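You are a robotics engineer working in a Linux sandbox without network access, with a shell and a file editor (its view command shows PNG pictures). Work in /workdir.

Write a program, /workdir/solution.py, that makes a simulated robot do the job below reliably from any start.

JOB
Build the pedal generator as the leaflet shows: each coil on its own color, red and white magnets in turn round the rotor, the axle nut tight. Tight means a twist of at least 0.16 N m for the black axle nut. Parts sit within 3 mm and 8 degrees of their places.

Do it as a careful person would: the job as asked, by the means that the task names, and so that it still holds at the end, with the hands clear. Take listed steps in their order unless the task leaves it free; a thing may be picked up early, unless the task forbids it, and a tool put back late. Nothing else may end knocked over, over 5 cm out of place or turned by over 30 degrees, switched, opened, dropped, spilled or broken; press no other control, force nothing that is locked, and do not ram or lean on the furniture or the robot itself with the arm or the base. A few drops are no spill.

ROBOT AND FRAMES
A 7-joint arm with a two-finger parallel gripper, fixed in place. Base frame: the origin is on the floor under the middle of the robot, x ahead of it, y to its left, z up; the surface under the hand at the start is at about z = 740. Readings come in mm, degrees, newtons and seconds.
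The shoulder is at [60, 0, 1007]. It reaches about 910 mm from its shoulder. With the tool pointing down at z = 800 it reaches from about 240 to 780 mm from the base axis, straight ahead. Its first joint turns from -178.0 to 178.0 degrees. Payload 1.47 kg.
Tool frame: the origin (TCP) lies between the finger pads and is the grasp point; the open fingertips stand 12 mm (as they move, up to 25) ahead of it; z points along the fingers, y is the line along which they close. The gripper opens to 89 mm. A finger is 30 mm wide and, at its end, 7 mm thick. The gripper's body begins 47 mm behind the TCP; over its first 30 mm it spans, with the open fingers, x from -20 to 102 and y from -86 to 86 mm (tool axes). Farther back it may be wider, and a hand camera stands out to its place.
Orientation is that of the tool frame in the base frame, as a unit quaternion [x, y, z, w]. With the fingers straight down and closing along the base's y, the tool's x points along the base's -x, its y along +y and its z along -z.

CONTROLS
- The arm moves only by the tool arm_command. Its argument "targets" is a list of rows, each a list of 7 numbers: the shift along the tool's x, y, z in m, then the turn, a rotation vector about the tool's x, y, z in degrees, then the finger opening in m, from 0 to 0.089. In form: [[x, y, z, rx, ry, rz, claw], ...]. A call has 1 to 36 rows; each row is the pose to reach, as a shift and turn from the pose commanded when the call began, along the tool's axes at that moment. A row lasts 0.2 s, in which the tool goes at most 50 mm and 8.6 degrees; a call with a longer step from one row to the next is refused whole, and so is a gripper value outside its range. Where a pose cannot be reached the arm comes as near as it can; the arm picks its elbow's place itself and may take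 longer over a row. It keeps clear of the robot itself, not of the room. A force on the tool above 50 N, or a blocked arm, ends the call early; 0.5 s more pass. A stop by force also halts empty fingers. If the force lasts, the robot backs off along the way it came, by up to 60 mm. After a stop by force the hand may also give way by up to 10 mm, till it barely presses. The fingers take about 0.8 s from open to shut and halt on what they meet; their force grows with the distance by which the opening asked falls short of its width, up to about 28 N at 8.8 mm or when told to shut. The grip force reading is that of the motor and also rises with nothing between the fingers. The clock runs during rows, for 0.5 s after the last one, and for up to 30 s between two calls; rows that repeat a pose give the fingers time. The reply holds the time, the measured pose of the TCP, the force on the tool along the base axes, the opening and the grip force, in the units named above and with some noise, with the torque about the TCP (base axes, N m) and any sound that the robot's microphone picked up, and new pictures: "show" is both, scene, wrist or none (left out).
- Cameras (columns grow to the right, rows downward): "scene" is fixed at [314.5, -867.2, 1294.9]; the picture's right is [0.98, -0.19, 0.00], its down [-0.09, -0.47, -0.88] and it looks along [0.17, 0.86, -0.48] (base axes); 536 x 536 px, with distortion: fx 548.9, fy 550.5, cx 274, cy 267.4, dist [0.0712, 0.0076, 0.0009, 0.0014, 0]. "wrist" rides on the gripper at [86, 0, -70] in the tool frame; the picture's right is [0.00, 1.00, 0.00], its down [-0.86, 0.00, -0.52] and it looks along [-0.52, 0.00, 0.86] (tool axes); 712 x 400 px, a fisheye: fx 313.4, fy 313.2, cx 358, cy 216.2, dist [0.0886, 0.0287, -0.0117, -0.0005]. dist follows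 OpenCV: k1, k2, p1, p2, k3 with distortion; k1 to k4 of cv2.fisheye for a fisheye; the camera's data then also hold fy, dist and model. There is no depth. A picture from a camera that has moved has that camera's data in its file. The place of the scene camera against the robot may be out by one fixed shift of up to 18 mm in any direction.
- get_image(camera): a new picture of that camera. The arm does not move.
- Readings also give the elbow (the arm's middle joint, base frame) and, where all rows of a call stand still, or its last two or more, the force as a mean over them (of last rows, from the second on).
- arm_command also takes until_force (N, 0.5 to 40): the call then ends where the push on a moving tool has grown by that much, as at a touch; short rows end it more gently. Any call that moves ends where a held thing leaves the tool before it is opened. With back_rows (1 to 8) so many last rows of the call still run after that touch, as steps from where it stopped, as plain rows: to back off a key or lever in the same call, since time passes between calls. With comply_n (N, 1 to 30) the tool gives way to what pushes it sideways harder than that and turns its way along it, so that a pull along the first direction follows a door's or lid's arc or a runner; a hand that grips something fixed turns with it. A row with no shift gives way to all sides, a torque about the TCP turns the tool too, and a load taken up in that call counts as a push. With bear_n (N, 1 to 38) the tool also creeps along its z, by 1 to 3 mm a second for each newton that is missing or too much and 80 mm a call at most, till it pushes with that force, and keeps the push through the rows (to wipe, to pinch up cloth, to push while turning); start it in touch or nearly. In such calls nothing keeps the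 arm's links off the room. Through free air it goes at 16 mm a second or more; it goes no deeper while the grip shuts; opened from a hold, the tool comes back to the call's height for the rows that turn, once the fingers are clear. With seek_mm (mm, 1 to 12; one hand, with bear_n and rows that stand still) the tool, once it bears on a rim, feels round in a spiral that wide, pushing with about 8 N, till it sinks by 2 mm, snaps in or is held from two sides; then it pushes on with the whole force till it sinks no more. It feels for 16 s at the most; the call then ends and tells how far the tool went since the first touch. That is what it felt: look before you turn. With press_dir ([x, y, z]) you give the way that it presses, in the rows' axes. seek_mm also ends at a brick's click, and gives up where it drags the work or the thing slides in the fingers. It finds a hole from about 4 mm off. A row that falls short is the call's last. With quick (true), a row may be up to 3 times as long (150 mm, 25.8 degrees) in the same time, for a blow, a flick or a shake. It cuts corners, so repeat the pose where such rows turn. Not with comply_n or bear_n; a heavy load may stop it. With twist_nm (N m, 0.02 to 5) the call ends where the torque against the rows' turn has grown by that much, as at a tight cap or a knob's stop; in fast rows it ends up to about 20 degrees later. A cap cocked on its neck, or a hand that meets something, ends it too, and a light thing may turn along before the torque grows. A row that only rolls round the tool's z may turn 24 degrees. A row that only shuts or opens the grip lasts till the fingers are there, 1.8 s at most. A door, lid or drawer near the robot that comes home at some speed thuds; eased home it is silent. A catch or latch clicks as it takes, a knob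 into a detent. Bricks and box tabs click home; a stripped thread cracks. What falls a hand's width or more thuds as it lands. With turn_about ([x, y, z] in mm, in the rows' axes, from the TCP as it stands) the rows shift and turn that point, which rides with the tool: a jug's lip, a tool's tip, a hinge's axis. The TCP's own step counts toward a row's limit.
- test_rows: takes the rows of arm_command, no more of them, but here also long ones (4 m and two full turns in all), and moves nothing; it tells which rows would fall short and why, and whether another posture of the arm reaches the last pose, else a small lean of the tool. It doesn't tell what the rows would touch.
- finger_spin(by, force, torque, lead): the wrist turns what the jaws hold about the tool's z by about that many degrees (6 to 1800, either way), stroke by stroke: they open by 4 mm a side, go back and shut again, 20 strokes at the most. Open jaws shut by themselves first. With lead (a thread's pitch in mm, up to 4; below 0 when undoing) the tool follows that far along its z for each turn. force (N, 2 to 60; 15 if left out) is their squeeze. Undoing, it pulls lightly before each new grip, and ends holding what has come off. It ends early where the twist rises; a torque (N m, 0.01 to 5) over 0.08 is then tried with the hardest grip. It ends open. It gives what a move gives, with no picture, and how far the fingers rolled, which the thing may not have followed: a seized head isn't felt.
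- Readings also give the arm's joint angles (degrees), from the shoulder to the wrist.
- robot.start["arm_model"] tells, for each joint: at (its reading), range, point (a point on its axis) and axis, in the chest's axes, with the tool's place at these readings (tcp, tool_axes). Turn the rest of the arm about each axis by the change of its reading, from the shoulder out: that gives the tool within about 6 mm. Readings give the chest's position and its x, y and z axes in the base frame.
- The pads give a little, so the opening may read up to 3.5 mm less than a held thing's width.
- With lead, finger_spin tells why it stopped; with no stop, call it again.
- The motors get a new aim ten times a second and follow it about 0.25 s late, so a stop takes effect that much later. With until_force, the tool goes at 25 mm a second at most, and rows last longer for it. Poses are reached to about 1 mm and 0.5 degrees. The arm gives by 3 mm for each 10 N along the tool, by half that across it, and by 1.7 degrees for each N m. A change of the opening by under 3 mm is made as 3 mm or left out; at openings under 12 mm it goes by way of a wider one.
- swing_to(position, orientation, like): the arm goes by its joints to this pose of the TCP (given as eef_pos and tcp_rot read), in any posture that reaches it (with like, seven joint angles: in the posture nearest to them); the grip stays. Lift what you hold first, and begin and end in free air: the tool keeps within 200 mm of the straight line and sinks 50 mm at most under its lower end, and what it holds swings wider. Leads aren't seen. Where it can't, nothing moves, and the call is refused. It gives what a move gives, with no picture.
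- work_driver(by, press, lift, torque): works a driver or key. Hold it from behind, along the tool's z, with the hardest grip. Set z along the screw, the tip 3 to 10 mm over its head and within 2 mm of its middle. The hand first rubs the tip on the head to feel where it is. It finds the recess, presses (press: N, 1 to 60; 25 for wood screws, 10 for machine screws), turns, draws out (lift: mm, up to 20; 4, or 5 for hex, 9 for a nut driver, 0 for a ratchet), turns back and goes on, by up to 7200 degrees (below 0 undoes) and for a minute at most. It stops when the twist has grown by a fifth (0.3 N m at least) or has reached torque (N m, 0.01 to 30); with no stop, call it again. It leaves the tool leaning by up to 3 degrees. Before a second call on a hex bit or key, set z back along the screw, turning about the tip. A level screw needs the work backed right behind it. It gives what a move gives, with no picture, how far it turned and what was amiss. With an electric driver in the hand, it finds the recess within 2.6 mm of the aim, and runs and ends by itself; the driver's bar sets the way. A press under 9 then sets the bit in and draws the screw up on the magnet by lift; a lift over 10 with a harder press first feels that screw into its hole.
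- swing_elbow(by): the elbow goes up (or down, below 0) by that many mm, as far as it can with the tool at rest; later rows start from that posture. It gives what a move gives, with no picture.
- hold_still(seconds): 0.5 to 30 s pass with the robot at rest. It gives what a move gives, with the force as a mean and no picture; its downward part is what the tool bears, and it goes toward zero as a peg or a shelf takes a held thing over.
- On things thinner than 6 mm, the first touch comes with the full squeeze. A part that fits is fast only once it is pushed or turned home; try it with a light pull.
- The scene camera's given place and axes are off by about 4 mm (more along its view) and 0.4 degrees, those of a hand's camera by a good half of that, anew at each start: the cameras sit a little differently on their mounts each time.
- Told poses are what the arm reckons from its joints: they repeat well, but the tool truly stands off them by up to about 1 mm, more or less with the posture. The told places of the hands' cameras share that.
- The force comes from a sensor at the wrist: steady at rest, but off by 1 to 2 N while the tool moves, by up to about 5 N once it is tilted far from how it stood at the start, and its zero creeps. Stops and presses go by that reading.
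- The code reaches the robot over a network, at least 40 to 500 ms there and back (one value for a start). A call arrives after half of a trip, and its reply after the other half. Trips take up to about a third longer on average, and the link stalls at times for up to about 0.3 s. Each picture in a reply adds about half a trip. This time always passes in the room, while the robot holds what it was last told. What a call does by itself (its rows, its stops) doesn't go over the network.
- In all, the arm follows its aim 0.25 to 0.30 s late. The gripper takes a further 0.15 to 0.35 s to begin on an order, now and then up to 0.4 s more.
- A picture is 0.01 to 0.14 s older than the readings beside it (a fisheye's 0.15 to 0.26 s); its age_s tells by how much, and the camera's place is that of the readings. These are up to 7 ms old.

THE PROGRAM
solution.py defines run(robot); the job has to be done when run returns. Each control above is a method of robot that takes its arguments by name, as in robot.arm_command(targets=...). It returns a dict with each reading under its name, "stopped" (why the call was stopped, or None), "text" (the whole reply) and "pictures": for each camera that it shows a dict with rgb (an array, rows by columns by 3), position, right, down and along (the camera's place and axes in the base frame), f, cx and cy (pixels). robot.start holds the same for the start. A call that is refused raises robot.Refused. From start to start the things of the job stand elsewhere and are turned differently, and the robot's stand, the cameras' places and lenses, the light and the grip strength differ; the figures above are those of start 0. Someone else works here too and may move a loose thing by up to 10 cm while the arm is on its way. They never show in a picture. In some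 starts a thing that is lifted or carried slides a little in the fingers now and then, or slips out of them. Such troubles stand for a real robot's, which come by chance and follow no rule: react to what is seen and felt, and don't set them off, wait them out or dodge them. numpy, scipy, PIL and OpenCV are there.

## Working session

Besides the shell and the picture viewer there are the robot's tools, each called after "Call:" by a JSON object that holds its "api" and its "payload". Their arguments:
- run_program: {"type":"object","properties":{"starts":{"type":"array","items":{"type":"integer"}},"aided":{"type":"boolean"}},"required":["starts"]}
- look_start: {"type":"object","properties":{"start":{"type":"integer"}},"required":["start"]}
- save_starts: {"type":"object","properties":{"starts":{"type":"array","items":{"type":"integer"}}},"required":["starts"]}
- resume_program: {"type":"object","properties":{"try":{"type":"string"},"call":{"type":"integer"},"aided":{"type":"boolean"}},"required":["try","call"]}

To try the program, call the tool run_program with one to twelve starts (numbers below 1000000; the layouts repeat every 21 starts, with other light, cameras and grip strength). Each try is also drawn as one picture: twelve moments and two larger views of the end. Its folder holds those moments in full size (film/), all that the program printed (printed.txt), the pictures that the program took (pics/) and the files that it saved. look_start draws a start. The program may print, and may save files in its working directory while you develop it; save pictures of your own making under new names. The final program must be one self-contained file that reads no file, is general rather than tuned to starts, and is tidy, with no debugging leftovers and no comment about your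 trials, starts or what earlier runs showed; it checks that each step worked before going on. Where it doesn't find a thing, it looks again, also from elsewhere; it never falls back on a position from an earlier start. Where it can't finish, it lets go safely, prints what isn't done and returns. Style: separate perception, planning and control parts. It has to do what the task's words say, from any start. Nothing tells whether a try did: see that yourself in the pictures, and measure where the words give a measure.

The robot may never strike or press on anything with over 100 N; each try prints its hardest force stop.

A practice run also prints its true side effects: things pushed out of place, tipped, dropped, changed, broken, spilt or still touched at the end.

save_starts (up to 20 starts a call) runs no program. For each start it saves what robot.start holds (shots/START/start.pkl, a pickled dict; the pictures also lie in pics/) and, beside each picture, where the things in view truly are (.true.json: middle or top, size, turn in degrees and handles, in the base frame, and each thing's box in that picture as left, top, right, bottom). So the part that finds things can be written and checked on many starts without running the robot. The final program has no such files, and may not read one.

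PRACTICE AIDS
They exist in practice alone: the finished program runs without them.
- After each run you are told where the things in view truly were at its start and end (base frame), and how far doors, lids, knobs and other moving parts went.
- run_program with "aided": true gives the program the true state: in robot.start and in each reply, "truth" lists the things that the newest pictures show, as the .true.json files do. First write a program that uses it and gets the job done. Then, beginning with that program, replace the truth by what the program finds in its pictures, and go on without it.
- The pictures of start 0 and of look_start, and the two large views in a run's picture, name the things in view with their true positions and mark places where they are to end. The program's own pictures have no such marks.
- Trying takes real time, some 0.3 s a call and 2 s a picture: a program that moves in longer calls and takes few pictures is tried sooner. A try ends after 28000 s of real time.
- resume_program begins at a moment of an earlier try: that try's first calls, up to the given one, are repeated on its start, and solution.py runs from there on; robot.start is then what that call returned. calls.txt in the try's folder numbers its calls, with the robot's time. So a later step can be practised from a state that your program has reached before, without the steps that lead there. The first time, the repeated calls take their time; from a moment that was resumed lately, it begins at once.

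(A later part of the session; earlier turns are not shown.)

```bash
cd /workdir/dev; cat job.py
```

```text
# Where the camera goes to see the table: ahead of and beside the stator, its height, its bearing and the hand's lean.
SURVEY = [(-110, 70, 260, 145, -5), (-150, 240, 290, 115, 24), (90, 320, 290, 70, 22), (100, 90, 280, 25, 12),
          (-90, 0, 280, 0, 15), (60, -70, 270, -25, 28), (90, -320, 290, -70, 22), (-150, -240, 290, -115, 24),
          (-110, -70, 260, -145, -5)]
PITCH, TIGHT = 1.25, 0.16
FORCES = {NUT: 6, COVER: 10, PULLEY: 10}    # the push at which a part counts as stuck, where it is less than 15 N
LIMIT = 5


class Builder:
    """Builds the generator step by step, and looks whether each step has worked."""

    def __init__(self, robot):
        self.scene = Scene()
        self.arm = Arm(robot, self.scene)
        self.planner = Planner(self.arm.kinematics, self.scene)
        self.shoulder = self.arm.kinematics.shoulder
        self.held = self.grip = self.first_grip = None
        self.tight = False
        self.lead = None    # where a part that has gone was last known, and the first view since

    @property
    def held_at(self):
        """The pose of the part in the fingers."""
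        return self.arm.pose @ invert(self.grip.tool)

    # Moving

    def move(self, poses, claw=None, look=False, **options):
        """Runs through the poses; tells whether the arm stopped at a touch that was asked for."""
        stopped = self.arm.follow(poses, claw, look, **options)
        miss = difference(self.arm.pose, poses[-1])
        note("  move", stopped, miss * (1, 1, 1, 57, 57, 57), self.arm.reading["joint angles"]) if not options and (stopped or np.abs(miss * (1, 1, 1, 57, 57, 57)).max() > 2.5) else 0
        if self.held and self.arm.opening < self.grip.width - 5:
            name, self.held, self.lead = self.held.kind.name, None, (self.arm.pose[:3, 3], len(self.scene.views))
            raise Trouble(f"the {name} has slipped out of the fingers")
        if stopped and not options:
            raise Trouble("the arm has met something")
        return bool(stopped)

    def hover(self, tool, opening):
        """The pose above this one from which the hand and its load can travel."""
        load = [carry(invert(self.grip.tool), self.held.kind.shape.edges[::5, 0])] if self.held else []
        return raised(tool, opening, TRAVEL_FLOOR, UP if self.held else way_out(tool), load), load

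    def go_over(self, goal, claw=None, look=False):
        """Rises and goes over everything to the goal."""
        arm = self.arm
        top, load = self.hover(arm.aim, arm.opening)
        poses = [top] if top[2, 3] > arm.aim[2, 3] + 1 else []
        if poses and claw:
            self.move([poses.pop()])
        self.move(poses + self.planner.route((*poses, arm.aim)[0], goal, arm.roll_to(goal), arm.opening, load), claw, look)

    def unwind(self, goal):
        """Takes the hand high up near the base, and there the arm into the plain posture with the wrist as the goal needs it."""
        heading = azimuth(self.arm.aim[:3, 3] - self.shoulder)
        rest = shift(*self.shoulder[:2], TRAVEL_FLOOR + 150) @ turn("z", heading) @ shift(420)
        bearing = wrap(azimuth(self.arm.aim[:, 0]) - heading)
        self.go_over(rest @ hand_axes(bearing))
        for one in (-self.arm.kinematics.solve(goal)[0][0, 6], bearing, 0):
            if self.arm.swing(rest @ hand_axes(np.clip(one, -140, 140))):
                break

    def travel(self, goal, claw=None, slack=np.inf):
        """Goes to the goal and takes a view there. The arm is unwound if it is wound up beyond the slack or falls short."""
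        for again in (False, True):
            if again or self.arm.wound_up > slack:
                self.unwind(goal)
            self.go_over(goal, claw, look=True)
            if self.arm.is_at(goal):
                break
        return self.arm.view()

    # Looking

    def look_from(self, camera):
        """Takes a view with the camera as near to this pose as the arm can bring it."""
        tool = camera @ frame(-CAMERA_SEAT)
        outward = unit((tool[:3, 3] - self.shoulder) * (1, 1, 0))
        tools = [frame(outward * step) @ tool for step in sorted(range(-300, 200, 20), key=abs)]
        for one, reached in zip(tools, self.arm.kinematics.solve(tools)[1]):
            if reached and hand_clear(one, WIDE, self.scene.fixtures):
                return self.travel(one, None if self.held else WIDE)
        return self.scene.views[-1]

    def look_at(self, spot, bearing, close=False):
        stance = shift(80, 0, 235) @ hand_axes(0) if close else shift(0, 0, 290) @ hand_axes(0, 15)
        return self.look_from(shift(*spot[:2], TABLE) @ turn("z", azimuth(spot - self.shoulder) + bearing) @ stance)

    def look_around(self, centre, skew=0.0):
        side = -np.sign(self.arm.reading["joint angles"][6])
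        centre = shift(*centre[:2], TABLE) @ turn("z", azimuth(centre - self.shoulder) + skew)
        for ahead, beside, height, bearing, lean in SURVEY:
            self.look_from(centre @ shift(ahead, side * beside, height) @ hand_axes(side * bearing, lean))

    def sight_stator(self, spots):
        """The stator's pose from the last view, or else from a view of one of these spots."""
        for spot in (None, *spots):
            view = self.scene.views[-1] if spot is None else self.look_at(spot, 20)
            pose = self.scene.sight_stator(view, *WORKSPACE)
            if pose is not None:
                return pose
        raise Trouble("the stator is nowhere to be seen")

    def survey(self):
        scene = self.scene
        self.arm.view()
        centre = self.sight_stator([turn("z", bearing)[:3, 0] * 620 for bearing in (-10, -45, 25, -75)])[:3, 3]
        for skew in (0, 20, -20):
            self.look_around(centre, skew)
            if scene.stator or scene.calibrate(centre):
                scene.map_table()
                scene.find_parts(scene.views[-len(SURVEY):], *WORKSPACE)
                if not scene.missing():
                    break
        if not scene.stator:
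            raise Trouble("the stator is nowhere to be seen")

    def track(self, seat, view, blockers=(), thorough=False):
        """Brings the generator's pose up to date; if it has been moved, looks for it anew and says so."""
        scene = self.scene
        if scene.track(view, seat.base is ROTOR, blockers, thorough):
            return True
        centre = scene.stator.centre
        self.look_at(centre, -30)
        pose = levelled(self.sight_stator([centre + (*step, 0) for step in regular_polygon(3, 80)]))
        scene.displace(scene.stator, spun_towards(pose, scene.stator.pose, STATOR.symmetry))
        scene.track(scene.views[-1], seat.base is ROTOR, thorough=True)
        return False

    def search(self, seat):
        """Looks for a missing part where it was last known, and then all over the table; tells if it sits in its seat."""
        scene, kind, base, fallen = self.scene, seat.kind, self.scene.base(seat.base), {}
        (spot, first), self.lead = self.lead or (scene.stator.centre, len(scene.views)), None
        on_generator = np.linalg.norm((spot - scene.stator.centre)[:2]) < 150
        spot, side = scene.stator.centre if on_generator else spot, -np.sign(self.arm.wrist_roll) or 1
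        views = [self.look_at(spot, side * bearing, close=True) for bearing in (110, 0, -110)]
        if on_generator:
            scene.track(views[1], seat.base is ROTOR, thorough=True)
            if (kind is not NUT or self.tight) and scene.seated(kind, base, base.pose @ seat.pose, views):
                return True
        scene.find_parts(scene.views[first:], spot - 250, spot + 250, SURE)
        if on_generator and kind in scene.missing():
            shaft = (base.pose @ seat.pose)[:3, 3] + np.outer(np.arange(0, seat.entry + 8, 12), UP)
            fallen[kind] = scene.fallen(kind, views, shaft)
            scene.adopt(kind, fallen[kind], views, SURE)
        if kind in scene.missing():
            self.look_around(scene.stator.centre, wrap(7.0 * len(scene.views), 50))
            scene.find_parts(scene.views[first:], *WORKSPACE, LIKELY, fallen)
        return False

    def fit_in_hand(self, view):
        """Takes the held part's pose in the fingers from a view."""
        kind, tool = self.held.kind, self.arm.pose
        before = tool @ invert(self.first_grip.tool)
        blockers = self.scene.blockers(None, before[:3, 3])
        self.held.pose = held_pose(kind, before, view, blockers)
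        note("  in hand", difference(invert(tool) @ self.held.pose, invert(self.grip.tool)) * (1, 1, 1, 57, 57, 57), "%.2f %.2f" % agreement(view, kind, self.held.pose, blockers))
        self.grip = Grip(invert(self.held.pose) @ tool, self.grip.width)
        if np.linalg.norm(difference(self.held.pose, before)[:3]) > 3:
            self.first_grip = self.grip

    # Handling

    def miss(self, part, why):
        """Gives up what is known of a loose part, so that it is sought anew."""
        self.scene.parts.remove(part)
        self.scene.misses.append(part)
        self.lead = part.centre, len(self.scene.views)
        return Trouble(why)

    def pick(self, seat):
        scene, arm = self.scene, self.arm
        parts = sorted(scene.loose(seat.kind), key=lambda one: -one.since)
        part, transfer = self.planner.fetch([one for one in parts if one.astray] or parts, seat)
        for _ in range(3):
            if not transfer:
                raise Trouble(f"no {seat.kind.name} is found within reach")
            view = self.travel(self.hover(transfer.pick, transfer.gap)[0], transfer.gap + 10, slack=70)
            if not scene.refit(part, view):
                raise self.miss(part, f"the {part.kind.name} isn't where it was")
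            _, transfer = self.planner.fetch([part], seat)
            if transfer and np.degrees(np.linalg.norm(difference(transfer.pick, arm.pose)[3:])) < 40:
                break
        else:
            raise Trouble(f"the views of the {part.kind.name} don't agree")
        pick, width = transfer.pick, transfer.grip.width
        self.move([self.hover(pick, transfer.gap)[0], frame(way_out(pick) * 18) @ pick], transfer.gap)
        part.since = len(scene.views)
        if self.move([pick], until_force=8) and np.linalg.norm(difference(arm.pose, pick)[:3]) > 2.5:
            raise self.miss(part, f"the fingers have met something on their way to the {part.kind.name}")
        note("  at pick", difference(arm.pose, pick) * (1, 1, 1, 57, 57, 57), arm.reading["joint angles"])
        self.move([arm.aim] * 2, 0)
        note("  grip", arm.opening, arm.reading["gripper_force"], arm.reading["wrist_force"], arm.reading["ft_torque"], "straight", transfer.grip.straight)
        if abs(arm.opening - width) > 3.5:
            self.move([arm.aim] * 2, transfer.gap)
            raise self.miss(part, f"the fingers have not closed on the {part.kind.name} as they should")
        pose = pick @ invert(transfer.grip.tool)
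        pose = pose if part.kind.small else spun_towards(pose, part.pose)
        scene.parts.remove(part)
        self.held = part
        self.grip = self.first_grip = Grip(invert(pose) @ arm.pose, width)

    def let_go(self, slack):
        """Opens the fingers, rises clear and takes a view."""
        part, self.held, arm = self.held, None, self.arm
        part.pose, part.since = self.held_at, len(self.scene.views)
        self.move([arm.aim] * 2, self.grip.width + slack)
        self.move([self.hover(arm.aim, arm.opening)[0]], look=True)
        return part, arm.view()

    def put_aside(self):
        """Sets the held part down on a spare spot of the table."""
        choices = list(self.planner.spare_goals(self.held))
        choices += [(frame(UP * 4) @ goals, costs) for goals, costs in choices]
        for seen in (False, True):
            tool = self.planner.place(self.grip, choices, self.arm.wrist_roll)
            if tool is None:
                raise Trouble(f"there is no way to set the {self.held.kind.name} down")
            if not seen:
                choices.insert(0, (np.array([tool @ invert(self.grip.tool)]), [0]))
                self.fit_in_hand(self.travel(self.hover(tool, self.grip.width)[0]))
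        top = self.hover(tool, self.grip.width)[0]
        self.move(self.planner.route(self.arm.aim, top, self.arm.roll_to(top), self.grip.width) + [frame(UP * 12) @ tool])
        touched = self.move([frame(UP * height) @ tool for height in (4, 2, 0, -2, -4)], until_force=3)
        note("  set down", touched, difference(self.arm.pose, tool)[:3])
        self.scene.parts.append(self.let_go(10)[0])

    def goal(self, seat, view, thorough=False):
        """The pose at which the held part is to be let go, from a view of it and of its seat."""
        self.held.pose = self.held_at
        if not self.track(seat, view, self.held.solids, thorough):
            raise Trouble("the stator isn't where it was")
        goal = frame(UP * seat.drop) @ self.scene.base(seat.base).pose @ seat.pose
        return spun_towards(goal, self.held.pose, seat.symmetry)

    def feel_for_wall(self, dipped, slid):
        """Slides the held part from the one pose towards the other till it bears there; gives how far off that pose it is."""
        way = unit((slid - dipped)[:3, 3])
        for reach in (8, 2.5, 2.5):
            start = frame(difference(self.held_at, dipped)[:3] * (1, 1, 0)) @ dipped @ self.grip.tool
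            self.move([frame(way * step) @ start for step in np.arange(0, reach, 0.8)], until_force=5)
            note("  wall", bool(self.arm.reading["stopped"]), difference(self.held_at, slid)[:3], self.arm.reading["wrist_force"])
            if np.linalg.norm(difference(self.arm.pose, start)[:2]) < 0.4:
                break
        return frame(difference(self.held_at, slid)[:3] * (1, 1, 0))

    def lead_in(self, way, entry):
        """Dips the held part in at the entry; gives the poses that take it upright into the hole."""
        self.move([entry @ way.pose(0, -4) @ self.grip.tool])
        self.move([entry @ way.pose(0, dip) @ self.grip.tool for dip in np.arange(-2, 7 if way.by_touch else 5, 1.2)], until_force=3)
        dip = -carry(invert(entry) @ self.held_at, (*way.pivot, 0))[2]
        note("  dip %.1f" % dip, bool(self.arm.reading["stopped"]))
        stages = [(stage, dip) for stage in (0.33, 0.67, 1, 1.25, 1.5, 1.75, 2)]
        if way.by_touch:
            entry = self.feel_for_wall(entry @ way.pose(0, dip), entry @ way.pose(1, dip)) @ entry
            stages = [(stage, dip - 0.8) for stage in (1.2, 1.4, 1.6, 1.8, 2)]
        return [entry @ way.pose(*stage) for stage in (*stages, (2, dip + 1.5), (2.5, dip + 3.5), (3, dip + 3.5))]

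    def lower(self, seat, goal, attempt):
        """Brings the held part down into its seat; gives how far above the goal it has stopped."""
        entry = frame(UP * (seat.entry - seat.drop)) @ goal
        if ways := self.planner.lead_ins(seat.kind, entry, self.grip):
            *poses, middle = self.lead_in(ways[attempt % len(ways)], entry)
            poses.append(frame(UP * (goal[2, 3] - 2 - middle[2, 3])) @ middle)
        else:
            self.move([frame(UP * 3) @ entry @ self.grip.tool])
            poses = [entry if seat.kind is NUT else goal]
            poses += [] if seat.drop else [frame(UP * -3) @ poses[0]]
        stopped = self.move([pose @ self.grip.tool for pose in poses], until_force=FORCES.get(seat.kind, 15))
        note("  down", stopped, difference(self.held_at, goal) * (1, 1, 1, 57, 57, 57), self.arm.reading["wrist_force"], self.arm.reading["ft_torque"])
        return self.held_at[2, 3] - goal[2, 3]

    def insert(self, seat, tool):
        """Puts the held part into its seat, in a new way each time that it sticks."""
        for attempt in range(5):
            view = self.travel(self.hover(tool, self.grip.width)[0])
            self.fit_in_hand(view)
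            goal = self.goal(seat, view, thorough=attempt > 0)
            above = frame(UP * (seat.entry - seat.drop + 6)) @ goal @ self.grip.tool
            look = seat.base is ROTOR or attempt > 0
            self.move([frame(UP * (self.arm.aim[2, 3] - above[2, 3])) @ above, above], look=look)
            if look:
                goal = self.goal(seat, self.arm.view())
            if self.lower(seat, goal, attempt) < (seat.entry if seat.kind is NUT else 2.5):
                return
            tool = goal @ self.grip.tool
        self.put_aside()
        raise Trouble(f"the {seat.kind.name} doesn't go into its place")

    def start_nut(self):
        """Turns the held nut onto its thread with a light push."""
        nut = self.arm.aim @ invert(self.grip.tool)
        rolls = np.arange(0, min(200, 165 - self.arm.wrist_roll), 8)
        self.move([nut @ turn("z", -roll) @ self.grip.tool for roll in (0, *rolls[1:])], bear_n=5)

    def tighten(self):
        """Screws the nut down and tries its twist; then the hand rises and takes a view."""
        arm, part, self.held = self.arm, self.held, None
        self.move([arm.aim] * 2, self.grip.width + 10)
        centred = shift(*self.scene.stator.centre[:2], arm.pose[2, 3]) @ hand_axes(azimuth(arm.pose[:, 0]))
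        note("  centre", difference(centred, arm.pose)[:3], arm.pose[2, 3])
        self.move([centred])
        for _ in range(8):
            if arm.spin(PITCH, 1.6 * TIGHT):
                self.move([arm.aim] * 2, 0)
                self.tight = self.move([arm.aim @ turn("z", roll) for roll in np.arange(0.7, 20, 0.7)], twist_nm=1.25 * TIGHT)
                note("  twist", self.tight, arm.reading["ft_torque"], arm.opening)
                self.move([arm.aim] * 2, self.grip.width + 14)
            if self.tight or arm.pose[2, 3] < centred[2, 3] - 11:
                break
        self.move([self.hover(arm.aim, arm.opening)[0]], look=True)
        return part, arm.view()

    def confirm(self, seat, part, view):
        """Checks that the part sits in its seat, and that the nut is tight."""
        base, self.lead = self.scene.base(seat.base), (part.centre, len(self.scene.views))
        if seat.kind is NUT and not self.tight:
            raise Trouble("the nut doesn't come tight")
        in_view = self.track(seat, view, part.solids)
        if not in_view or not self.scene.seated(seat.kind, base, spun_towards(base.pose @ seat.pose, part.pose, seat.symmetry), [view]):
            raise Trouble(f"the {seat.kind.name} isn't seen in its place")
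        self.lead = None

    def fit(self, seat):
        """Fetches a part and puts it into this seat."""
        troubles = 0
        for attempt in range(16):
            self.planner.variety = np.clip(attempt - 2, 0, 2)
            try:
                if not self.held:
                    if (self.lead or not self.scene.loose(seat.kind)) and self.search(seat):
                        return
                    self.pick(seat)
                    if seat.kind is NUT and self.scene.on_axle(self.held):
                        return self.confirm(seat, *self.tighten())
                roll = -100 if seat.kind is NUT else self.arm.wrist_roll
                tool = self.planner.place(self.grip, [self.planner.seat_goals(seat)], roll) if self.grip.straight else None
                if tool is None:
                    self.put_aside()
                    continue
                self.insert(seat, tool)
                if seat.kind is not NUT:
                    return self.confirm(seat, *self.let_go(4))
                self.start_nut()
                return self.confirm(seat, *self.tighten())
            except Trouble as trouble:
                print(f"Trying again: {trouble}.")
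                troubles += 1
                if troubles > LIMIT: break
        raise Trouble(f"the {seat.kind.name} could not be fitted")

    def withdraw(self):
        """Sets down what is still in the hand, and takes the hand clear."""
        arm = self.arm
        if self.held:
            with suppress(Trouble):
                self.put_aside()
        if self.held:
            self.move([frame(UP * (TABLE - arm.aim[2, 3])) @ arm.aim], until_force=4)
            self.let_go(10)
        top = self.hover(arm.aim, arm.opening)[0]
        arm.follow([frame(UP * (max(top[2, 3] - arm.aim[2, 3], 0) + 60)) @ arm.aim])


def run(robot):
    builder, undone = Builder(robot), [kind.name for kind in LOOSE_KINDS]
    try:
        builder.survey()
        seats = plan_seats(builder.scene, builder.shoulder)
        undone = [seat.kind.name for seat in seats]
        for seat in seats:
            builder.fit(seat)
            undone.pop(0)
        print("The generator is built, and its nut is tight.")
    except (Trouble, robot.Refused) as trouble:
        print(f"Stopped: {trouble}. Not done: {', '.join(undone)}.")
    builder.withdraw()
```

```bash
cd /workdir/dev; cat plan.py
```

```text
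TRAVEL_FLOOR = TABLE + AXLE_TOP + 12    # nothing of the hand or its load goes lower on the way
HAND_BODY = [box((-24, -54, -77), (24, 54, -47)), box((-39, -54, -160), (39, 54, -77)), box((-58, -17, -116), (-34, 17, -75)),
             box((24, -19, -97), (105, 19, -54)), cylinder(46, -280, -160)]


@cache
def hand_points(opening):
    """Points on the hand, and the clearance that each is to keep."""
    fingers = finger_solids(opening)
    tips = np.vstack([solid.surface(3.5) for solid in fingers[0::4]])
    shafts = np.vstack([solid.surface(6) for solid in fingers[1::4]])
    rest = np.vstack([solid.surface(9) for solid in fingers[2::4] + fingers[3::4] + HAND_BODY])
    return np.vstack([tips, shafts, rest]), np.r_[np.full(len(tips), 1.2), np.full(len(shafts), 2.0), np.full(len(rest), 4.0)]


@cache
def hand_corners(opening):
    points = hand_points(opening)[0]
    return points[ConvexHull(points).vertices]


def clear(points, margins, solids):
    if (points[:, 2] - margins).min() < TABLE:
        return False
    low, high = points.min(0), points.max(0)
    for solid in solids:
        if np.linalg.norm(np.clip(solid.pose[:3, 3], low, high) - solid.pose[:3, 3]) < np.linalg.norm(solid.half) + 5:
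            if (solid.distance(points) < margins).any():
                return False
    return True


def hand_clear(tool, opening, solids, leeway=0.0):
    points, margins = hand_points(round(opening))
    return clear(carry(tool, points), margins - leeway, solids)


def way_out(tool):
    """The direction, as near to straight up as can be, in which open fingers slide off a thing."""
    return unit(UP - tool[:3, 1] * tool[2, 1])


def raised(tool, opening, floor, direction=UP, load=()):
    """The tool, moved along the direction till the hand and its load (points, tool frame) are just above the floor."""
    lowest = carry(tool, np.vstack([hand_corners(round(opening)), *load]))[:, 2].min()
    return frame(direction * (floor - lowest) / direction[2]) @ tool


@dataclass
class Grip:
    """How the fingers take a part: the tool's pose in the part's frame, and the width between them."""
    tool: np.ndarray
    width: float
    cost: float = 0.0

    @property
    def straight(self):
        return angle_between(self.tool[:3, 2], -UP) < 7


def straight_grips(kind):
    """Grips along the part's axis, as it is to be put in its place."""
    def grip(bite, aside):
        return Grip(shift(aside, 0, kind.height - bite + fingertip(kind.width)) @ hand_axes(0), kind.width,
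                    abs(aside) / 4 + (kind.bite - bite) / 2)

    bites = [bite for bite in kind.bite - np.array([0, 1, 2.5, 4.5]) if bite > 5.5]
    asides = (0, 3, -3) if kind is NUT or not kind.small else (0, 4, -4, 8, -8)
    return sorted((grip(bite, aside) for bite in bites for aside in asides), key=lambda one: one.cost)


@cache
def leaning_grips(kind):
    """Grips from all round a line of closing, to fetch a part from afar or to set it upright."""
    length = kind.bite + 2 if kind is ROTOR else kind.height
    if kind in MAGNETS:
        sides = [(np.eye(4), 14, 11, 8.5), (turn("z", 90), 22, 7, 8.5), (turn("x", 90), 17, 11, 7)]
    else:
        sides = [(np.eye(4), kind.width, 0, length / 2)] + [(turn("x", 90), length, 8, 8)] * (kind.small and length > kind.radius)
    grips = []
    for side, width, across, along in sides:
        patch = np.mgrid[-across:across:11j, 0:0:1j, -along:along:15j].reshape(3, -1).T
        for lean in range(-180, 180, 15) if kind in MAGNETS else (0, 8, -8, 16, -16, 24, -24, 32, -32, 40, -40, 50, -50, 60, -60, 75, -75):
            for aside in (0, 5, -5, 9, -9, 13, -13):
                for depth in np.arange(along - 1.5, -5, -2):
                    tool = hand_axes(0, lean) @ shift(aside, 0, depth - fingertip(width))
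                    x, _, z = carry(invert(tool), patch).T
                    held = np.mean((np.abs(x) < 15) & (z < fingertip(width)))
                    tool = shift(z=kind.height - length / 2) @ side @ tool
                    free = not kind.skirt or carry(tool, hand_corners(round(width)))[:, 2].min() > kind.skirt + 1.5
                    if free and held > (0.2 if kind.small else 0.4):
                        grips.append(Grip(tool, width, 1 / held + abs(aside) / 10))
    return grips


def like_poses(kind, pose):
    """The poses of the part that the fingers can't tell from this one."""
    if kind.symmetry:
        spins = range(0, 360, 180 if kind in MAGNETS else 60 if kind is ROTOR else 15)
    else:
        spins = azimuth(pose[2, :2]) + np.arange(0, 360, 15)
    poses = [pose @ turn("z", spin) for spin in spins]
    if kind.reversible:
        poses += [one @ shift(z=kind.height) @ turn("y", 180) for one in poses]
    return [one for one in poses if one[2, 2] > -0.5 or not kind.reversible]


def rocked_poses(part):
    """The part tipped a little to each side, as the fingers will tip it if they take it askew."""
    rocks = [frame(part.centre + 2 * UP) @ turn((*axis, 0), 15) @ frame(-part.centre) for axis in regular_polygon(8, 1)]
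    return [pose for rock in rocks for pose in like_poses(part.kind, rock @ part.pose)]


@dataclass
class Transfer:
    """A planned way to take a part: the grip, the tool's pose for it and how far the fingers open."""
    grip: Grip
    pick: np.ndarray
    gap: float


@dataclass(eq=False)
class Seat:
    """A part's place: its pose on the stator or the rotor, and how far above that it meets its post, pocket or hub."""
    kind: Kind
    base: Kind
    pose: np.ndarray
    entry: float
    drop: float = 0.0       # from how high it is let slide, where the fingers have no room

    @property
    def symmetry(self):
        """In how many turns the part fits; 0 if in any."""
        return self.kind.symmetry if self.base is ROTOR else 0


def plan_seats(scene, shoulder):
    """The places of all parts in the leaflet's order; the coils from the farthest post on."""
    inward = carry(invert(scene.stator.pose), shoulder)[:2]
    posts = sorted(zip(POSTS, scene.ring_colours()), key=lambda one: one[0] @ inward)
    plate, rotor = PLATE - TABLE, PLATE - TABLE + SLEEVE.height
    seats = [Seat(COILS[colour], STATOR, shift(*post, plate), POST_HEIGHT) for post, colour in posts]
    seats += [Seat(SLEEVE, STATOR, shift(z=plate), AXLE_TOP - plate, 13), Seat(ROTOR, STATOR, shift(z=rotor), AXLE_TOP - rotor)]
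    seats += [Seat(MAGNETS[k % 2], ROTOR, turn("z", 45 * k) @ shift(POCKET_RADIUS, 0, POCKET_FLOOR), POCKET_DEPTH) for k in range(8)]
    cover, bearing = POCKET_FLOOR + RED_MAGNET.height - 0.6, rotor + HUB_TOP
    seats += [Seat(kind, ROTOR, shift(z=z), HUB_TOP - z) for kind, z in ((COVER, cover), (PULLEY, cover + COVER.height))]
    return seats + [Seat(kind, STATOR, shift(z=z), AXLE_TOP - z) for kind, z in ((BEARING, bearing), (NUT, bearing + BEARING.height))]


@dataclass
class LeadIn:
    """How a close-fitting part is led in: tipped so that one corner or side dips in, slid to the wall there, and set upright."""
    pivot: np.ndarray
    tip: np.ndarray         # a rotation vector in degrees
    offsets: np.ndarray     # sideways: as it dips in, once it has slid, and once it is upright
    by_touch: bool = False  # whether the slide goes on till the wall is felt

    def pose(self, stage, depth):
        """The part's pose against its pose at the entry; stage 0 is dipped in, 1 slid, 2 upright and 3 back in the middle."""
        x, y = (np.interp(stage, range(4), [*column, 0]) for column in self.offsets.T)
        tipped = nudge(shift(*self.pivot), np.r_[0, 0, 0, np.radians(self.tip) * np.clip(2 - stage, 0, 1)])
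        return shift(x, y, -depth) @ tipped @ shift(*-self.pivot)


def lead_ins(kind):
    """The ways to lead a part in; none for those that have play or a chamfer to guide them."""
    if kind in MAGNETS:
        offsets = np.array([(-1.7, -1.7), (1.0, 1.0), (1.0, 2.3)])
        return [LeadIn(np.array([11 * x, 7 * y]), np.array([-10 * y, 7 * x, 0]), offsets * (x, y))
                for x, y in ((1, 1), (-1, -1), (1, -1), (-1, 1))]
    flats = regular_polygon(6, 1, 30) if kind in (COVER, PULLEY) else []
    return [LeadIn(16.3 * flat, 8 * np.cross(UP, (*flat, 0)), np.outer((3.8, -0.3, -1.8), flat), True) for flat in flats]


class Planner:
    def __init__(self, kinematics, scene):
        self.kinematics, self.scene = kinematics, scene
        self.variety, self.random = 0.0, np.random.default_rng(0)   # a chance cost, so that a failed grip isn't just repeated

    def reach_costs(self, tools, width):
        """How awkward each tool pose is for the arm (infinite if it is out of reach), and the wrist's roll there."""
        above = [raised(tool, width, TRAVEL_FLOOR + 10, way_out(tool)) for tool in tools]
        joints, reached, points = self.kinematics.solve(np.array([*tools, *above]))
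        reached &= points[:, 3:, 2].min(1) > TABLE + 95
        for solid in self.scene.fixtures:
            reached &= solid.distance(points[:, 3:]).min(1) > 65
        reached &= np.abs(joints[:, 6]) < np.degrees(self.kinematics.limits[6, 1]) - 6
        rolls = joints[:len(tools), 6]
        return np.where(reached.reshape(2, -1).all(0), (rolls / 130) ** 4, np.inf), rolls

    def options(self, poses, grip, known, leeway=0.0):
        """The tool poses for the grip on these poses of a part that are in reach: (cost, roll, index), cheapest first."""
        tools = poses @ grip.tool
        fair = (tools[:, 2, 2] < -0.35) & (np.abs(tools[:, 2, 1]) < 0.7)
        fair &= (hand_corners(round(grip.width)) @ tools[:, 2, :3].T).min(0) + tools[:, 2, 3] > TABLE + 1.2 - leeway
        keys = {k: (k, grip.tool[:3, :3].tobytes()) for k in np.flatnonzero(fair)}
        new = [k for k in keys if keys[k] not in known]
        if new:
            known.update(zip([keys[k] for k in new], zip(*self.reach_costs(tools[new], grip.width))))
        return sorted((known[key][0] + 2 * abs(tools[k, 2, 1]), known[key][1], k) for k, key in keys.items() if known[key][0] < np.inf)

    @staticmethod
    def opens_freely(tool, width, gap, solids, leeway=0.0):
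        """Whether the hand, opened to the gap, gets to this pose and shuts there without touching anything else."""
        out = way_out(tool)
        return all(hand_clear(frame(out * back) @ tool, opening, solids, leeway)
                   for back, opening in ((0, width), (0, gap), (12, gap), (30, gap), (60, gap), (110, gap)))

    def transfer(self, part, origins, grips, goals, goal_costs):
        """The best way to take the part at one of the origins with one of the grips and put it at one of the goals, or None."""
        solids, origins = self.scene.solids(without=[part]), np.array(origins)
        known_picks, known_places, best, least = {}, {}, None, np.inf

        def price(grip):
            steepest = [-(poses @ grip.tool)[:, 2, 2].min() for poses in (origins, goals)]
            own = grip.cost + self.variety * self.random.random()
            return own + sum(np.arccos(np.clip(steepest, -1, 1))) if min(steepest) > 0.35 else np.inf

        for cost, grip in sorted(((price(grip), grip) for grip in grips), key=lambda one: one[0]):
            if cost + 0.3 >= least or cost == np.inf:
                break
            picks = self.options(origins, grip, known_picks)
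            places = sorted(self.options(goals, grip, known_places), key=lambda one: one[0] + goal_costs[one[2]]) if picks else []
            for place_cost, roll, k in places:
                place_cost += cost + goal_costs[k]
                if place_cost < least and self.opens_freely(goals[k] @ grip.tool, grip.width, grip.width + 4, solids):
                    tries = sorted((own + abs(turned - roll) / 400 + (slack < 10), j, slack) for own, turned, j in picks for slack in (14, 7))
                    for pick_cost, j, slack in tries:
                        if pick_cost + place_cost < least and self.opens_freely(origins[j] @ grip.tool, grip.width, grip.width + slack, solids):
                            least = pick_cost + place_cost
                            best = Transfer(grip, origins[j] @ grip.tool, grip.width + slack)
                    break
        return best

    def spare_spots(self, part):
        """Two spots of bare table within easy reach."""
        scene, shoulder = self.scene, self.kinematics.shoulder
        sector = shift(*shoulder[:2], TABLE + 4) @ turn("z", azimuth(scene.stator.centre - shoulder))
        radii, bearings = np.mgrid[280:640:15, -1.1:1.1:0.04].reshape(2, -1)
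        spots = carry(sector, np.c_[radii * np.cos(bearings), radii * np.sin(bearings), 0 * radii])
        rooms = [solid.distance(spots) + 20 * (solid in scene.boards) for solid in scene.solids(without=[part])]
        rooms.append([cv2.pointPolygonTest(scene.table_edge, tuple(spot[:2]), True) for spot in spots])
        room = np.min(rooms, 0) - part.kind.radius
        cost = np.abs(radii - 430) / 10 + np.linalg.norm(spots - part.centre, axis=1) / 40 - np.minimum(room, 60)
        first = spots[cost.argmin()]
        return first, spots[np.where(np.linalg.norm(spots - first, axis=1) > 120, cost, np.inf).argmin()]

    def spare_goals(self, part):
        """Poses at spare spots with their costs: first upright ones, then ones on the side with the top to the robot."""
        kind, spots = part.kind, self.spare_spots(part)
        tips = [("y", 0)] + [(axis, tip) for axis in ("xy" if kind in MAGNETS else "y") for tip in (15, -15) if part.tilt > 50]
        upright = [(turn("z", spin) @ turn(axis, tip), abs(tip) / 12) for spin in range(0, 360, 30) for axis, tip in tips]
        lying = [(turn("z", bearing) @ turn("y", -90) @ turn("z", spin), abs(abs(bearing) - 60) / 40)
                 for bearing in range(-90, 91, 30) for spin in range(0, 360, 90)]
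        for attitudes in (upright, lying):
            goals = [resting(kind, frame(spot) @ turn("z", azimuth(spot - self.kinematics.shoulder)) @ attitude @ shift(z=-kind.height / 2), TABLE)
                     for spot in spots for attitude, _ in attitudes]
            yield np.array(goals), np.array([cost + 0.5 * second for second in (0, 1) for _, cost in attitudes])

    def seat_goals(self, seat):
        """The poses in which a part may be let go at its seat, and their costs: a magnet is best seen from outside."""
        kind, pose = seat.kind, frame(UP * seat.drop) @ self.scene.base(seat.base).pose @ seat.pose
        spins = np.arange(0, 360, 360 // seat.symmetry if seat.symmetry else 15)
        return np.array([pose @ turn("z", spin) for spin in spins]), 1.5 * (spins > 0) * (kind in MAGNETS)

    def fetch(self, parts, seat):
        """One of the parts and a way to take it: straight to the seat if that can be done, else to a spare spot."""
        for part in parts:
            if part.tilt < 50 or part.kind.reversible:
                if transfer := self.transfer(part, like_poses(part.kind, part.pose), straight_grips(part.kind), *self.seat_goals(seat)):
                    return part, transfer
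        for askew, part in product((False, True), parts):
            origins = rocked_poses(part) if askew else like_poses(part.kind, part.pose)
            for goals, costs in self.spare_goals(part):
                if transfer := self.transfer(part, origins, leaning_grips(part.kind), goals, costs):
                    return part, transfer
        return None, None

    def place(self, grip, choices, roll):
        """A tool pose that brings a part in this grip to a goal of the first choice (goals, costs) that has one, or None."""
        solids = self.scene.solids()
        for (goals, costs), leeway in product(choices, (0, 1.5)):
            options = self.options(goals, grip, {}, leeway)
            for _, k in sorted((cost + costs[k] + abs(turned - roll) / 400, k) for cost, turned, k in options):
                if self.opens_freely(goals[k] @ grip.tool, grip.width, grip.width + 4, solids, leeway):
                    return goals[k] @ grip.tool

    def lead_ins(self, kind, entry, grip):
        """The ways to lead the held part in at this entry that the arm reaches."""
        ways = lead_ins(kind)
        reached = self.kinematics.solve([entry @ way.pose(0, 0) @ grip.tool for way in ways])[1] if ways else []
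        return [way for way, fine in zip(ways, reached) if fine] or ways

    def route(self, start, end, roll, opening, load=()):
        """Poses on a clear way between two raised poses, with the wrist rolling by about this much."""
        shoulder = self.kinematics.shoulder * (1, 1, 0)
        least = min(340, *(np.linalg.norm((pose[:3, 3] - shoulder)[:2]) for pose in (start, end)))
        for pull, lift in ((0, 0), (40, 30), (90, 60), (150, 120)):
            poses = glide(start, end, 45 - pull / 6, roll)
            for k, pose in enumerate(poses[:-1]):
                outward, bulge = (pose[:3, 3] - shoulder) * (1, 1, 0), np.sin(np.pi * (k + 1) / len(poses))
                radius = max(least, np.linalg.norm(outward) - pull * bulge)
                pose = frame(unit(outward) * radius - outward + UP * lift * bulge) @ pose
                lifted = raised(pose, opening, TRAVEL_FLOOR - 2, load=load)
                poses[k] = lifted if lifted[2, 3] > pose[2, 3] else pose
            if all(hand_clear(pose, opening, self.scene.fixtures) for pose in poses[:-1]):
                break
        return poses
```

```bash
cd /workdir/dev; sed -n 1,260p see.py
```

```text
WORKSPACE = (-120, -900), (960, 640)
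SURE, LIKELY, FAINT = 0.5, 0.33, 0.26   # agreements: a thing is found at once, for want of a better spot, or is still there
LETTER = 0.2                # the least contrast of a magnet's letter


def stiffness(spread, axes=np.eye(3)):
    """How firmly a pose is known: spreads along and about these axes (mm, degrees), as an information matrix."""
    both = np.kron(np.eye(2), axes)
    return both @ np.diag(np.r_[spread[:3], np.radians(spread[3:])] ** -2.0) @ both.T


FLAT = stiffness((30, 30, 0.01, 0.01, 0.01, 30))
TILTED = stiffness((30, 30, 0.1, 15, 15, 30))
SLIDING = stiffness((1, 1, 0.01, 0.01, 0.01, 0.01))
GUIDED = stiffness((0.3, 0.3, 3, 0.5, 0.5, 2))
FREE = stiffness((30, 30, 30, 5, 5, 30))


def refine(shape, pose, view, prior, reaches=(3, 3, 2, 1.5, 1.2), blockers=(), expected=None, others=(), slack=2.2):
    """Fits a pose to the edges in a view; the prior holds it near the first pose, or near expected(pose).

    Other views help to fix the turn; each of them may see the thing about `slack` pixels off."""
    first, slips = pose, np.zeros((1 + len(others), 2))
    prior = block_diag(prior, 1e6 * np.eye(2), np.eye(2 * len(others)) / slack ** 2)
    for reach in reaches:
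        rows, offsets, strengths = [], [], []
        for k, one in enumerate((view, *others)):
            points, pixels, normals = one.outline(shape, pose, blockers)
            if len(points) >= 8:
                points = carry(pose, points)
                slopes = ((one.project(points + 0.1 * np.eye(3)[:, None]) - pixels) * normals).sum(-1).T * 10
                rows.append(np.hstack([slopes, np.cross(points - pose[:3, 3], slopes), np.kron(np.eye(len(slips))[k], normals)]))
                offset, strength = one.find_edges(pixels + slips[k], normals, reach)
                offsets.append(offset)
                strengths.append(strength)
        if not rows:
            break
        rows, offsets, strengths = map(np.concatenate, (rows, offsets, strengths))
        pull, step = prior @ np.r_[difference(expected(pose) if expected else first, pose), -slips.ravel()], np.zeros(len(prior))
        for _ in range(4):
            weights = strengths ** 2 / (1 + ((offsets - rows @ step) / (reach / 3)) ** 2)
            step = np.linalg.solve(rows.T @ (rows * weights[:, None]) + prior, rows.T @ (weights * offsets) + pull)
        pose, slips = nudge(pose, step[:6]), slips + step[6:].reshape(-1, 2)
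    return pose


def agreement(view, kind, pose, blockers=(), coloured=True):
    """How well the view shows this thing's edges and colour at this pose (0 to 1), and how much of it is in sight."""
    points, pixels, normals = view.outline(kind.shape, pose, blockers)
    if len(points) < 8:
        return 0.0, 0.0
    offsets, strengths = view.find_edges(pixels, normals, 1.5)
    edges = np.mean(strengths * np.exp(-(offsets / 0.9) ** 2))
    colour = view.sample(view.colours[kind.colour], view.project(carry(pose, kind.inwards(points)))).mean() if coloured else 1
    return edges * (0.5 + min(colour, 0.5)), len(points) / len(kind.shape.visible(carry(invert(pose), view.eye))[0])


def mean_agreement(views, kind, pose, blockers=()):
    """The agreement of several views, each of which may see the thing a millimetre or two off; close ones count more."""
    scores, weights = np.array([agreement(view, kind, refine(kind.shape, pose, view, SLIDING, (3, 1.5), blockers), blockers)
                                for view in views]).T
    weights = weights * [(300 / np.linalg.norm(view.eye - pose[:3, 3])) ** 2 for view in views]
    return scores @ weights / (weights.sum() + 0.03)


def resting(kind, pose, level):
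    """The pose, raised or lowered till the thing's lowest point is on this level."""
    return shift(z=level - lowest(kind, pose)) @ pose


def levelled(pose, level=TABLE):
    return shift(*pose[:2, 3], level) @ turn("z", azimuth(pose[:, 0]))


@cache
def stances(kind):
    """The ways a thing may rest on level 0 with its middle over the origin, and which of them are flat."""
    spins = np.arange(0, 360 / kind.symmetry, 15 if kind.small else 5) if kind.symmetry else [0]
    poses, flat = [], []
    for tilt in kind.tilts:
        for bearing in range(0, 180 if tilt == 90 else 360, 15 if tilt > 20 else 45 if tilt else 360):
            for spin in spins:
                pose = turn("z", bearing) @ turn("x", tilt) @ turn("z", spin) @ shift(z=-kind.height / 2)
                poses.append(resting(kind, pose, 0))
                flat.append(tilt == 0 or (tilt == 90 and spin % 90 == 0))
    return np.array(poses), np.array(flat)


def scan(kind, poses, views, spot, radius, step):
    """Slides each pose over a grid round the spot; gives its best score and where that is."""
    grid = np.mgrid[-radius:radius + 0.1:step, -radius:radius + 0.1:step, 0:1].reshape(3, -1).T
    grid = grid[np.linalg.norm(grid, axis=1) <= radius + 0.1]
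    axes, origins = poses[:, :3, :3], poses[:, :3, 3] + (*spot[:2], 0)
    total = np.zeros((len(poses), len(grid)))
    for view in views:
        which, sample = np.nonzero(kind.shape.facing(np.einsum("sji,sj->si", axes, view.eye - origins)))
        thinning = max(1, len(which) // (60 * len(poses)))
        which, edges = which[::thinning], kind.shape.edges[sample[::thinning]]
        points, ahead, inner = (view.project(np.einsum("sij,sj->si", axes[which], local) + origins[which])
                                for local in (edges[:, 0], edges[:, 0] + 0.2 * edges[:, 1], kind.inwards(edges[:, 0])))
        direction = np.round(np.arctan2(*((ahead - points) * (1, -1)).T) * 8 / np.pi).astype(int) % 8
        height, width = view.rgb.shape[:2]
        slide = np.round(view.project(spot + grid) - view.project(spot)).astype(int) @ (1, width)
        firsts, counts = np.searchsorted(which, np.arange(len(poses))), np.bincount(which)[:, None]
        for image, pixels, plane, weight in ((view.edge_maps, points, direction, 1 / 255),
                                             (view.colours[kind.colour], inner, 0, 0.2)):
            index = np.round(pixels).astype(int) @ (1, width) + plane * height * width
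            total += weight * np.add.reduceat(image.take(index[:, None] + slide, mode="clip"), firsts, dtype=np.int32) / counts
    return total.max(1), grid[total.argmax(1)] + (*spot[:2], 0)


def nearest_views(views, kind, spot, blockers=()):
    """The closest views that show most of a thing at this spot."""
    rim = spot + np.c_[regular_polygon(12, kind.radius), np.zeros(12)]
    shares = [view.shows(rim, blockers).mean() for view in views]
    ranked = sorted((np.linalg.norm(view.eye - spot) / share ** 2, k)
                    for k, (view, share) in enumerate(zip(views, shares)) if share > 0.45)
    return [views[k] for distance, k in ranked[:3] if distance < 2.5 * ranked[0][0]]


def locate(kind, views, spot, radius, levels, blockers=(), doubt=lambda part: 0.0, hint=None):
    """The likeliest pose of a thing near the spot, and how well the views, the best one first, agree with it."""
    if not views:
        return None, 0.0
    poses, flat = stances(kind)
    level = np.r_[np.repeat(levels, flat.sum()), np.full((~flat).sum(), levels[0])]
    poses = np.concatenate([poses[flat]] * len(levels) + [poses[~flat]])
    poses[:, 2, 3] += level
    flat = np.arange(len(poses)) < flat.sum() * len(levels)
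    fine = np.linalg.norm(views[0].eye - spot) < 230
    scores, places = scan(kind, poses, views[:1 if fine else 2], spot, radius, (1 if kind.small else 1.5) * (1.3 if fine else 2))
    starts = [(frame(places[k]) @ poses[k], flat[k], level[k]) for group in [flat & (level == one) for one in levels] + [~flat]
              for k in [k for k in np.argsort(-scores) if group[k]][:3]]
    results = []
    for start, is_flat, ground in starts + ([] if hint is None else [(hint, False, levels[0])]):
        def expected(pose):
            return resting(kind, frame(pose[:3, 3], start[:3, :3]) if is_flat else pose, ground)

        pose = refine(kind.shape, start, views[0], FLAT if is_flat else TILTED, blockers=blockers, expected=expected,
                      others=() if is_flat else views[1:])
        score = mean_agreement(views, kind, pose, blockers) - 0.025 * (not is_flat) - doubt(Part(kind, pose))
        if kind in MAGNETS:
            sides = [lettering(views, pose, normal) for normal in np.vstack([np.eye(3)[:2], -np.eye(3)[:2]])]
            score -= 0.1 * any(contrast > 1.5 * LETTER and quality > 0.6 for contrast, quality in sides)
        results.append((pose, score))
    return max(results, key=lambda result: result[1])


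def triangulate(kind, pose, views, blockers):
    """The pose, moved along the first view's line of sight to where all views agree with it best, and how well they do."""
    def support(one):
        scores, shares = np.array([agreement(view, kind, one, blockers) for view in views]).T
        return np.mean(scores * np.sqrt(shares))

    sight = Part(kind, pose).centre - views[0].eye
    poses = [frame(sight * rise / sight[2]) @ pose for rise in np.arange(-12, 22, 1.2)]
    pose = refine(kind.shape, max(poses, key=support), views[0], FREE, blockers=blockers, others=views[1:], slack=0.25)
    return pose, support(pose)


def lettering(views, pose, normal):
    """The contrast on the magnet's face with this normal in the view that shows it best, and how well that is."""
    half = np.array([11, 7, 8.5])
    patch = (np.mgrid[-1:1:9j, -1:1:9j, -1:1:9j].reshape(3, -1).T * (1 - np.abs(normal)) * (4.5, 4, 4)) + normal * half
    patch, best = carry(pose, patch + (0, 0, half[2])), (0.0, 0.0)
    for view in views:
        way = view.eye - patch.mean(0)
        quality = unit(way) @ pose[:3, :3] @ normal * 300 / np.linalg.norm(way)
        if quality > best[1] and view.shows(patch).all():
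            dark, bright = np.percentile(view.sample(view.image, view.project(patch))[..., 1], (8, 92))
            best = (bright - dark) / (bright + 30), quality
    return best


def letter_up(views, pose):
    """The magnet's pose with its z out of the lettered end."""
    (top, top_seen), (bottom, bottom_seen) = lettering(views, pose, UP), lettering(views, pose, -UP)
    right = top > LETTER if top_seen > bottom_seen else bottom < LETTER
    return pose if right else pose @ shift(z=17) @ turn("x", 180)


def held_pose(kind, expected, view, blockers):
    """The pose of a part in the fingers: about as it was taken, unless the view shows that it has slid down."""
    closing = view.told_tool[:3, 1]
    down = unit(closing * closing[2] - UP)
    axes, reaches = np.c_[np.cross(closing, down), closing, down], (5, 4, 3, 2, 1.5, 1.2)
    firm = refine(kind.shape, expected, view, stiffness((0.8, 1, 0.6, 0.5, 1.5, 1.5), axes), reaches, blockers)
    loose = stiffness((0.8, 1, 5, 0.5, 6, 1.5), axes)
    slid = [refine(kind.shape, frame(way * down) @ expected, view, loose, reaches, blockers) for way in (0, 2.5, 5, 7.5)]
    fits = [(agreement(view, kind, pose, blockers, False)[0], pose) for pose in slid]
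    score, pose = max(fits, key=lambda fit: fit[0])
    gain, slide = score - agreement(view, kind, firm, blockers, False)[0], difference(pose, expected)[:3] @ down
    note("    slide %.1f tilt %.1f gain %.2f" % (slide, np.degrees(difference(pose, expected)[3:] @ closing), gain))
    return pose if gain > 0.15 or (gain > 0 and slide > 3.6) else firm


def camera_correction(sightings):
    """The change of the camera's seat on the hand with which these sightings (view, pose) of the stator agree best."""
    def misfit(unknown):
        correction, stator = nudge(np.eye(4), unknown[:6]), shift(*unknown[6:8], TABLE) @ turn("z", unknown[8])
        errors = [difference(view.told @ correction @ invert(view.pose) @ pose, stator) / (0.7, 0.7, 0.5, 0.004, 0.004, 0.003)
                  for view, pose in sightings]
        return np.concatenate(errors + [unknown[:6] / (1.3, 1.3, 4, 0.0025, 0.0025, 0.0025)])

    last = sightings[-1][1]
    return nudge(np.eye(4), least_squares(misfit, np.r_[np.zeros(6), last[:2, 3], azimuth(last[:, 0])], loss="soft_l1", f_scale=2).x[:6])


class Floor:
    """A map of the table in cells of 2 mm, which tells how many of the views show a colour at each cell."""

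    def __init__(self, views, low, high, z):
        self.low, self.views = np.array(low[:2], float), views
        x, y = np.mgrid[low[0]:high[0]:2.0, low[1]:high[1]:2.0]
        self.points = np.dstack([x, y, np.full(x.shape, z)])
        self.pixels = [view.project(self.points).astype(np.float32) for view in views]
        self.weights = [view.shows(self.points) * (400 / np.linalg.norm(self.points - view.eye, axis=-1)) ** 2 for view in views]
        self.cover = sum(self.weights)

    def share(self, colour):
        seen = sum(view.sample(view.colours[colour], pixels) * weights
                   for view, pixels, weights in zip(self.views, self.pixels, self.weights))
        return np.float32(seen / (self.cover + 0.1))

    def outside(self, solids, margin):
        free = np.ones(self.cover.shape, bool)
        for solid in solids:
            reach = np.linalg.norm(solid.half) + margin
            first, last = np.int32(np.maximum((solid.pose[:2, 3] - self.low + [[-reach], [reach]]) / 2, 0))
            near = slice(first[0], last[0] + 1), slice(first[1], last[1] + 1)
            free[near] &= solid.distance(np.minimum(self.points[near], (np.inf, np.inf, solid.pose[2, 3]))) > margin
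        return free

    def blobs(self, mask, least_area):
        """The points of each connected patch of the mask that covers at least this area, the largest first."""
        mask = cv2.morphologyEx(np.uint8(mask), cv2.MORPH_OPEN, np.ones((3, 3)))
        _, labels, stats, _ = cv2.connectedComponentsWithStats(mask)
        areas = 4 * stats[:, cv2.CC_STAT_AREA]
        return [self.points[labels == k][:, :2] for k in np.argsort(-areas) if k and areas[k] > least_area]

    def gatherings(self, colours, size):
        """The two spots where all these colours come together most within about this size."""
        response = np.prod([cv2.GaussianBlur(self.share(colour), (0, 0), size / 4) for colour in colours], 0)
        spots = []
        while len(spots) < 2 and response.max() > 0:
            cell = np.unravel_index(response.argmax(), response.shape)
            spots.append(self.points[cell])
            cv2.circle(response, cell[::-1], int(size / 2), 0, -1)
        return spots

    def peaks(self, kind, allowed=True):
        """Spots where the kind's colour gathers in about its size, the likeliest first."""
        share, size = self.share(kind.colour) * allowed, kind.radius / 2
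        inner, outer = (cv2.blur(cv2.blur(share, (n, n)), (n // 2 | 1,) * 2) for n in (int(1.5 * size) | 1, int(3.5 * size) | 1))
        spots, response = [], np.float32((inner - outer) * allowed)
        while len(spots) < kind.count + 8 and response.max() > 0.05:
            cell = np.unravel_index(response.argmax(), response.shape)
            spots.append(self.points[cell])
            cv2.circle(response, cell[::-1], int(0.65 * kind.radius) + 3, 0, -1)
        return spots
```

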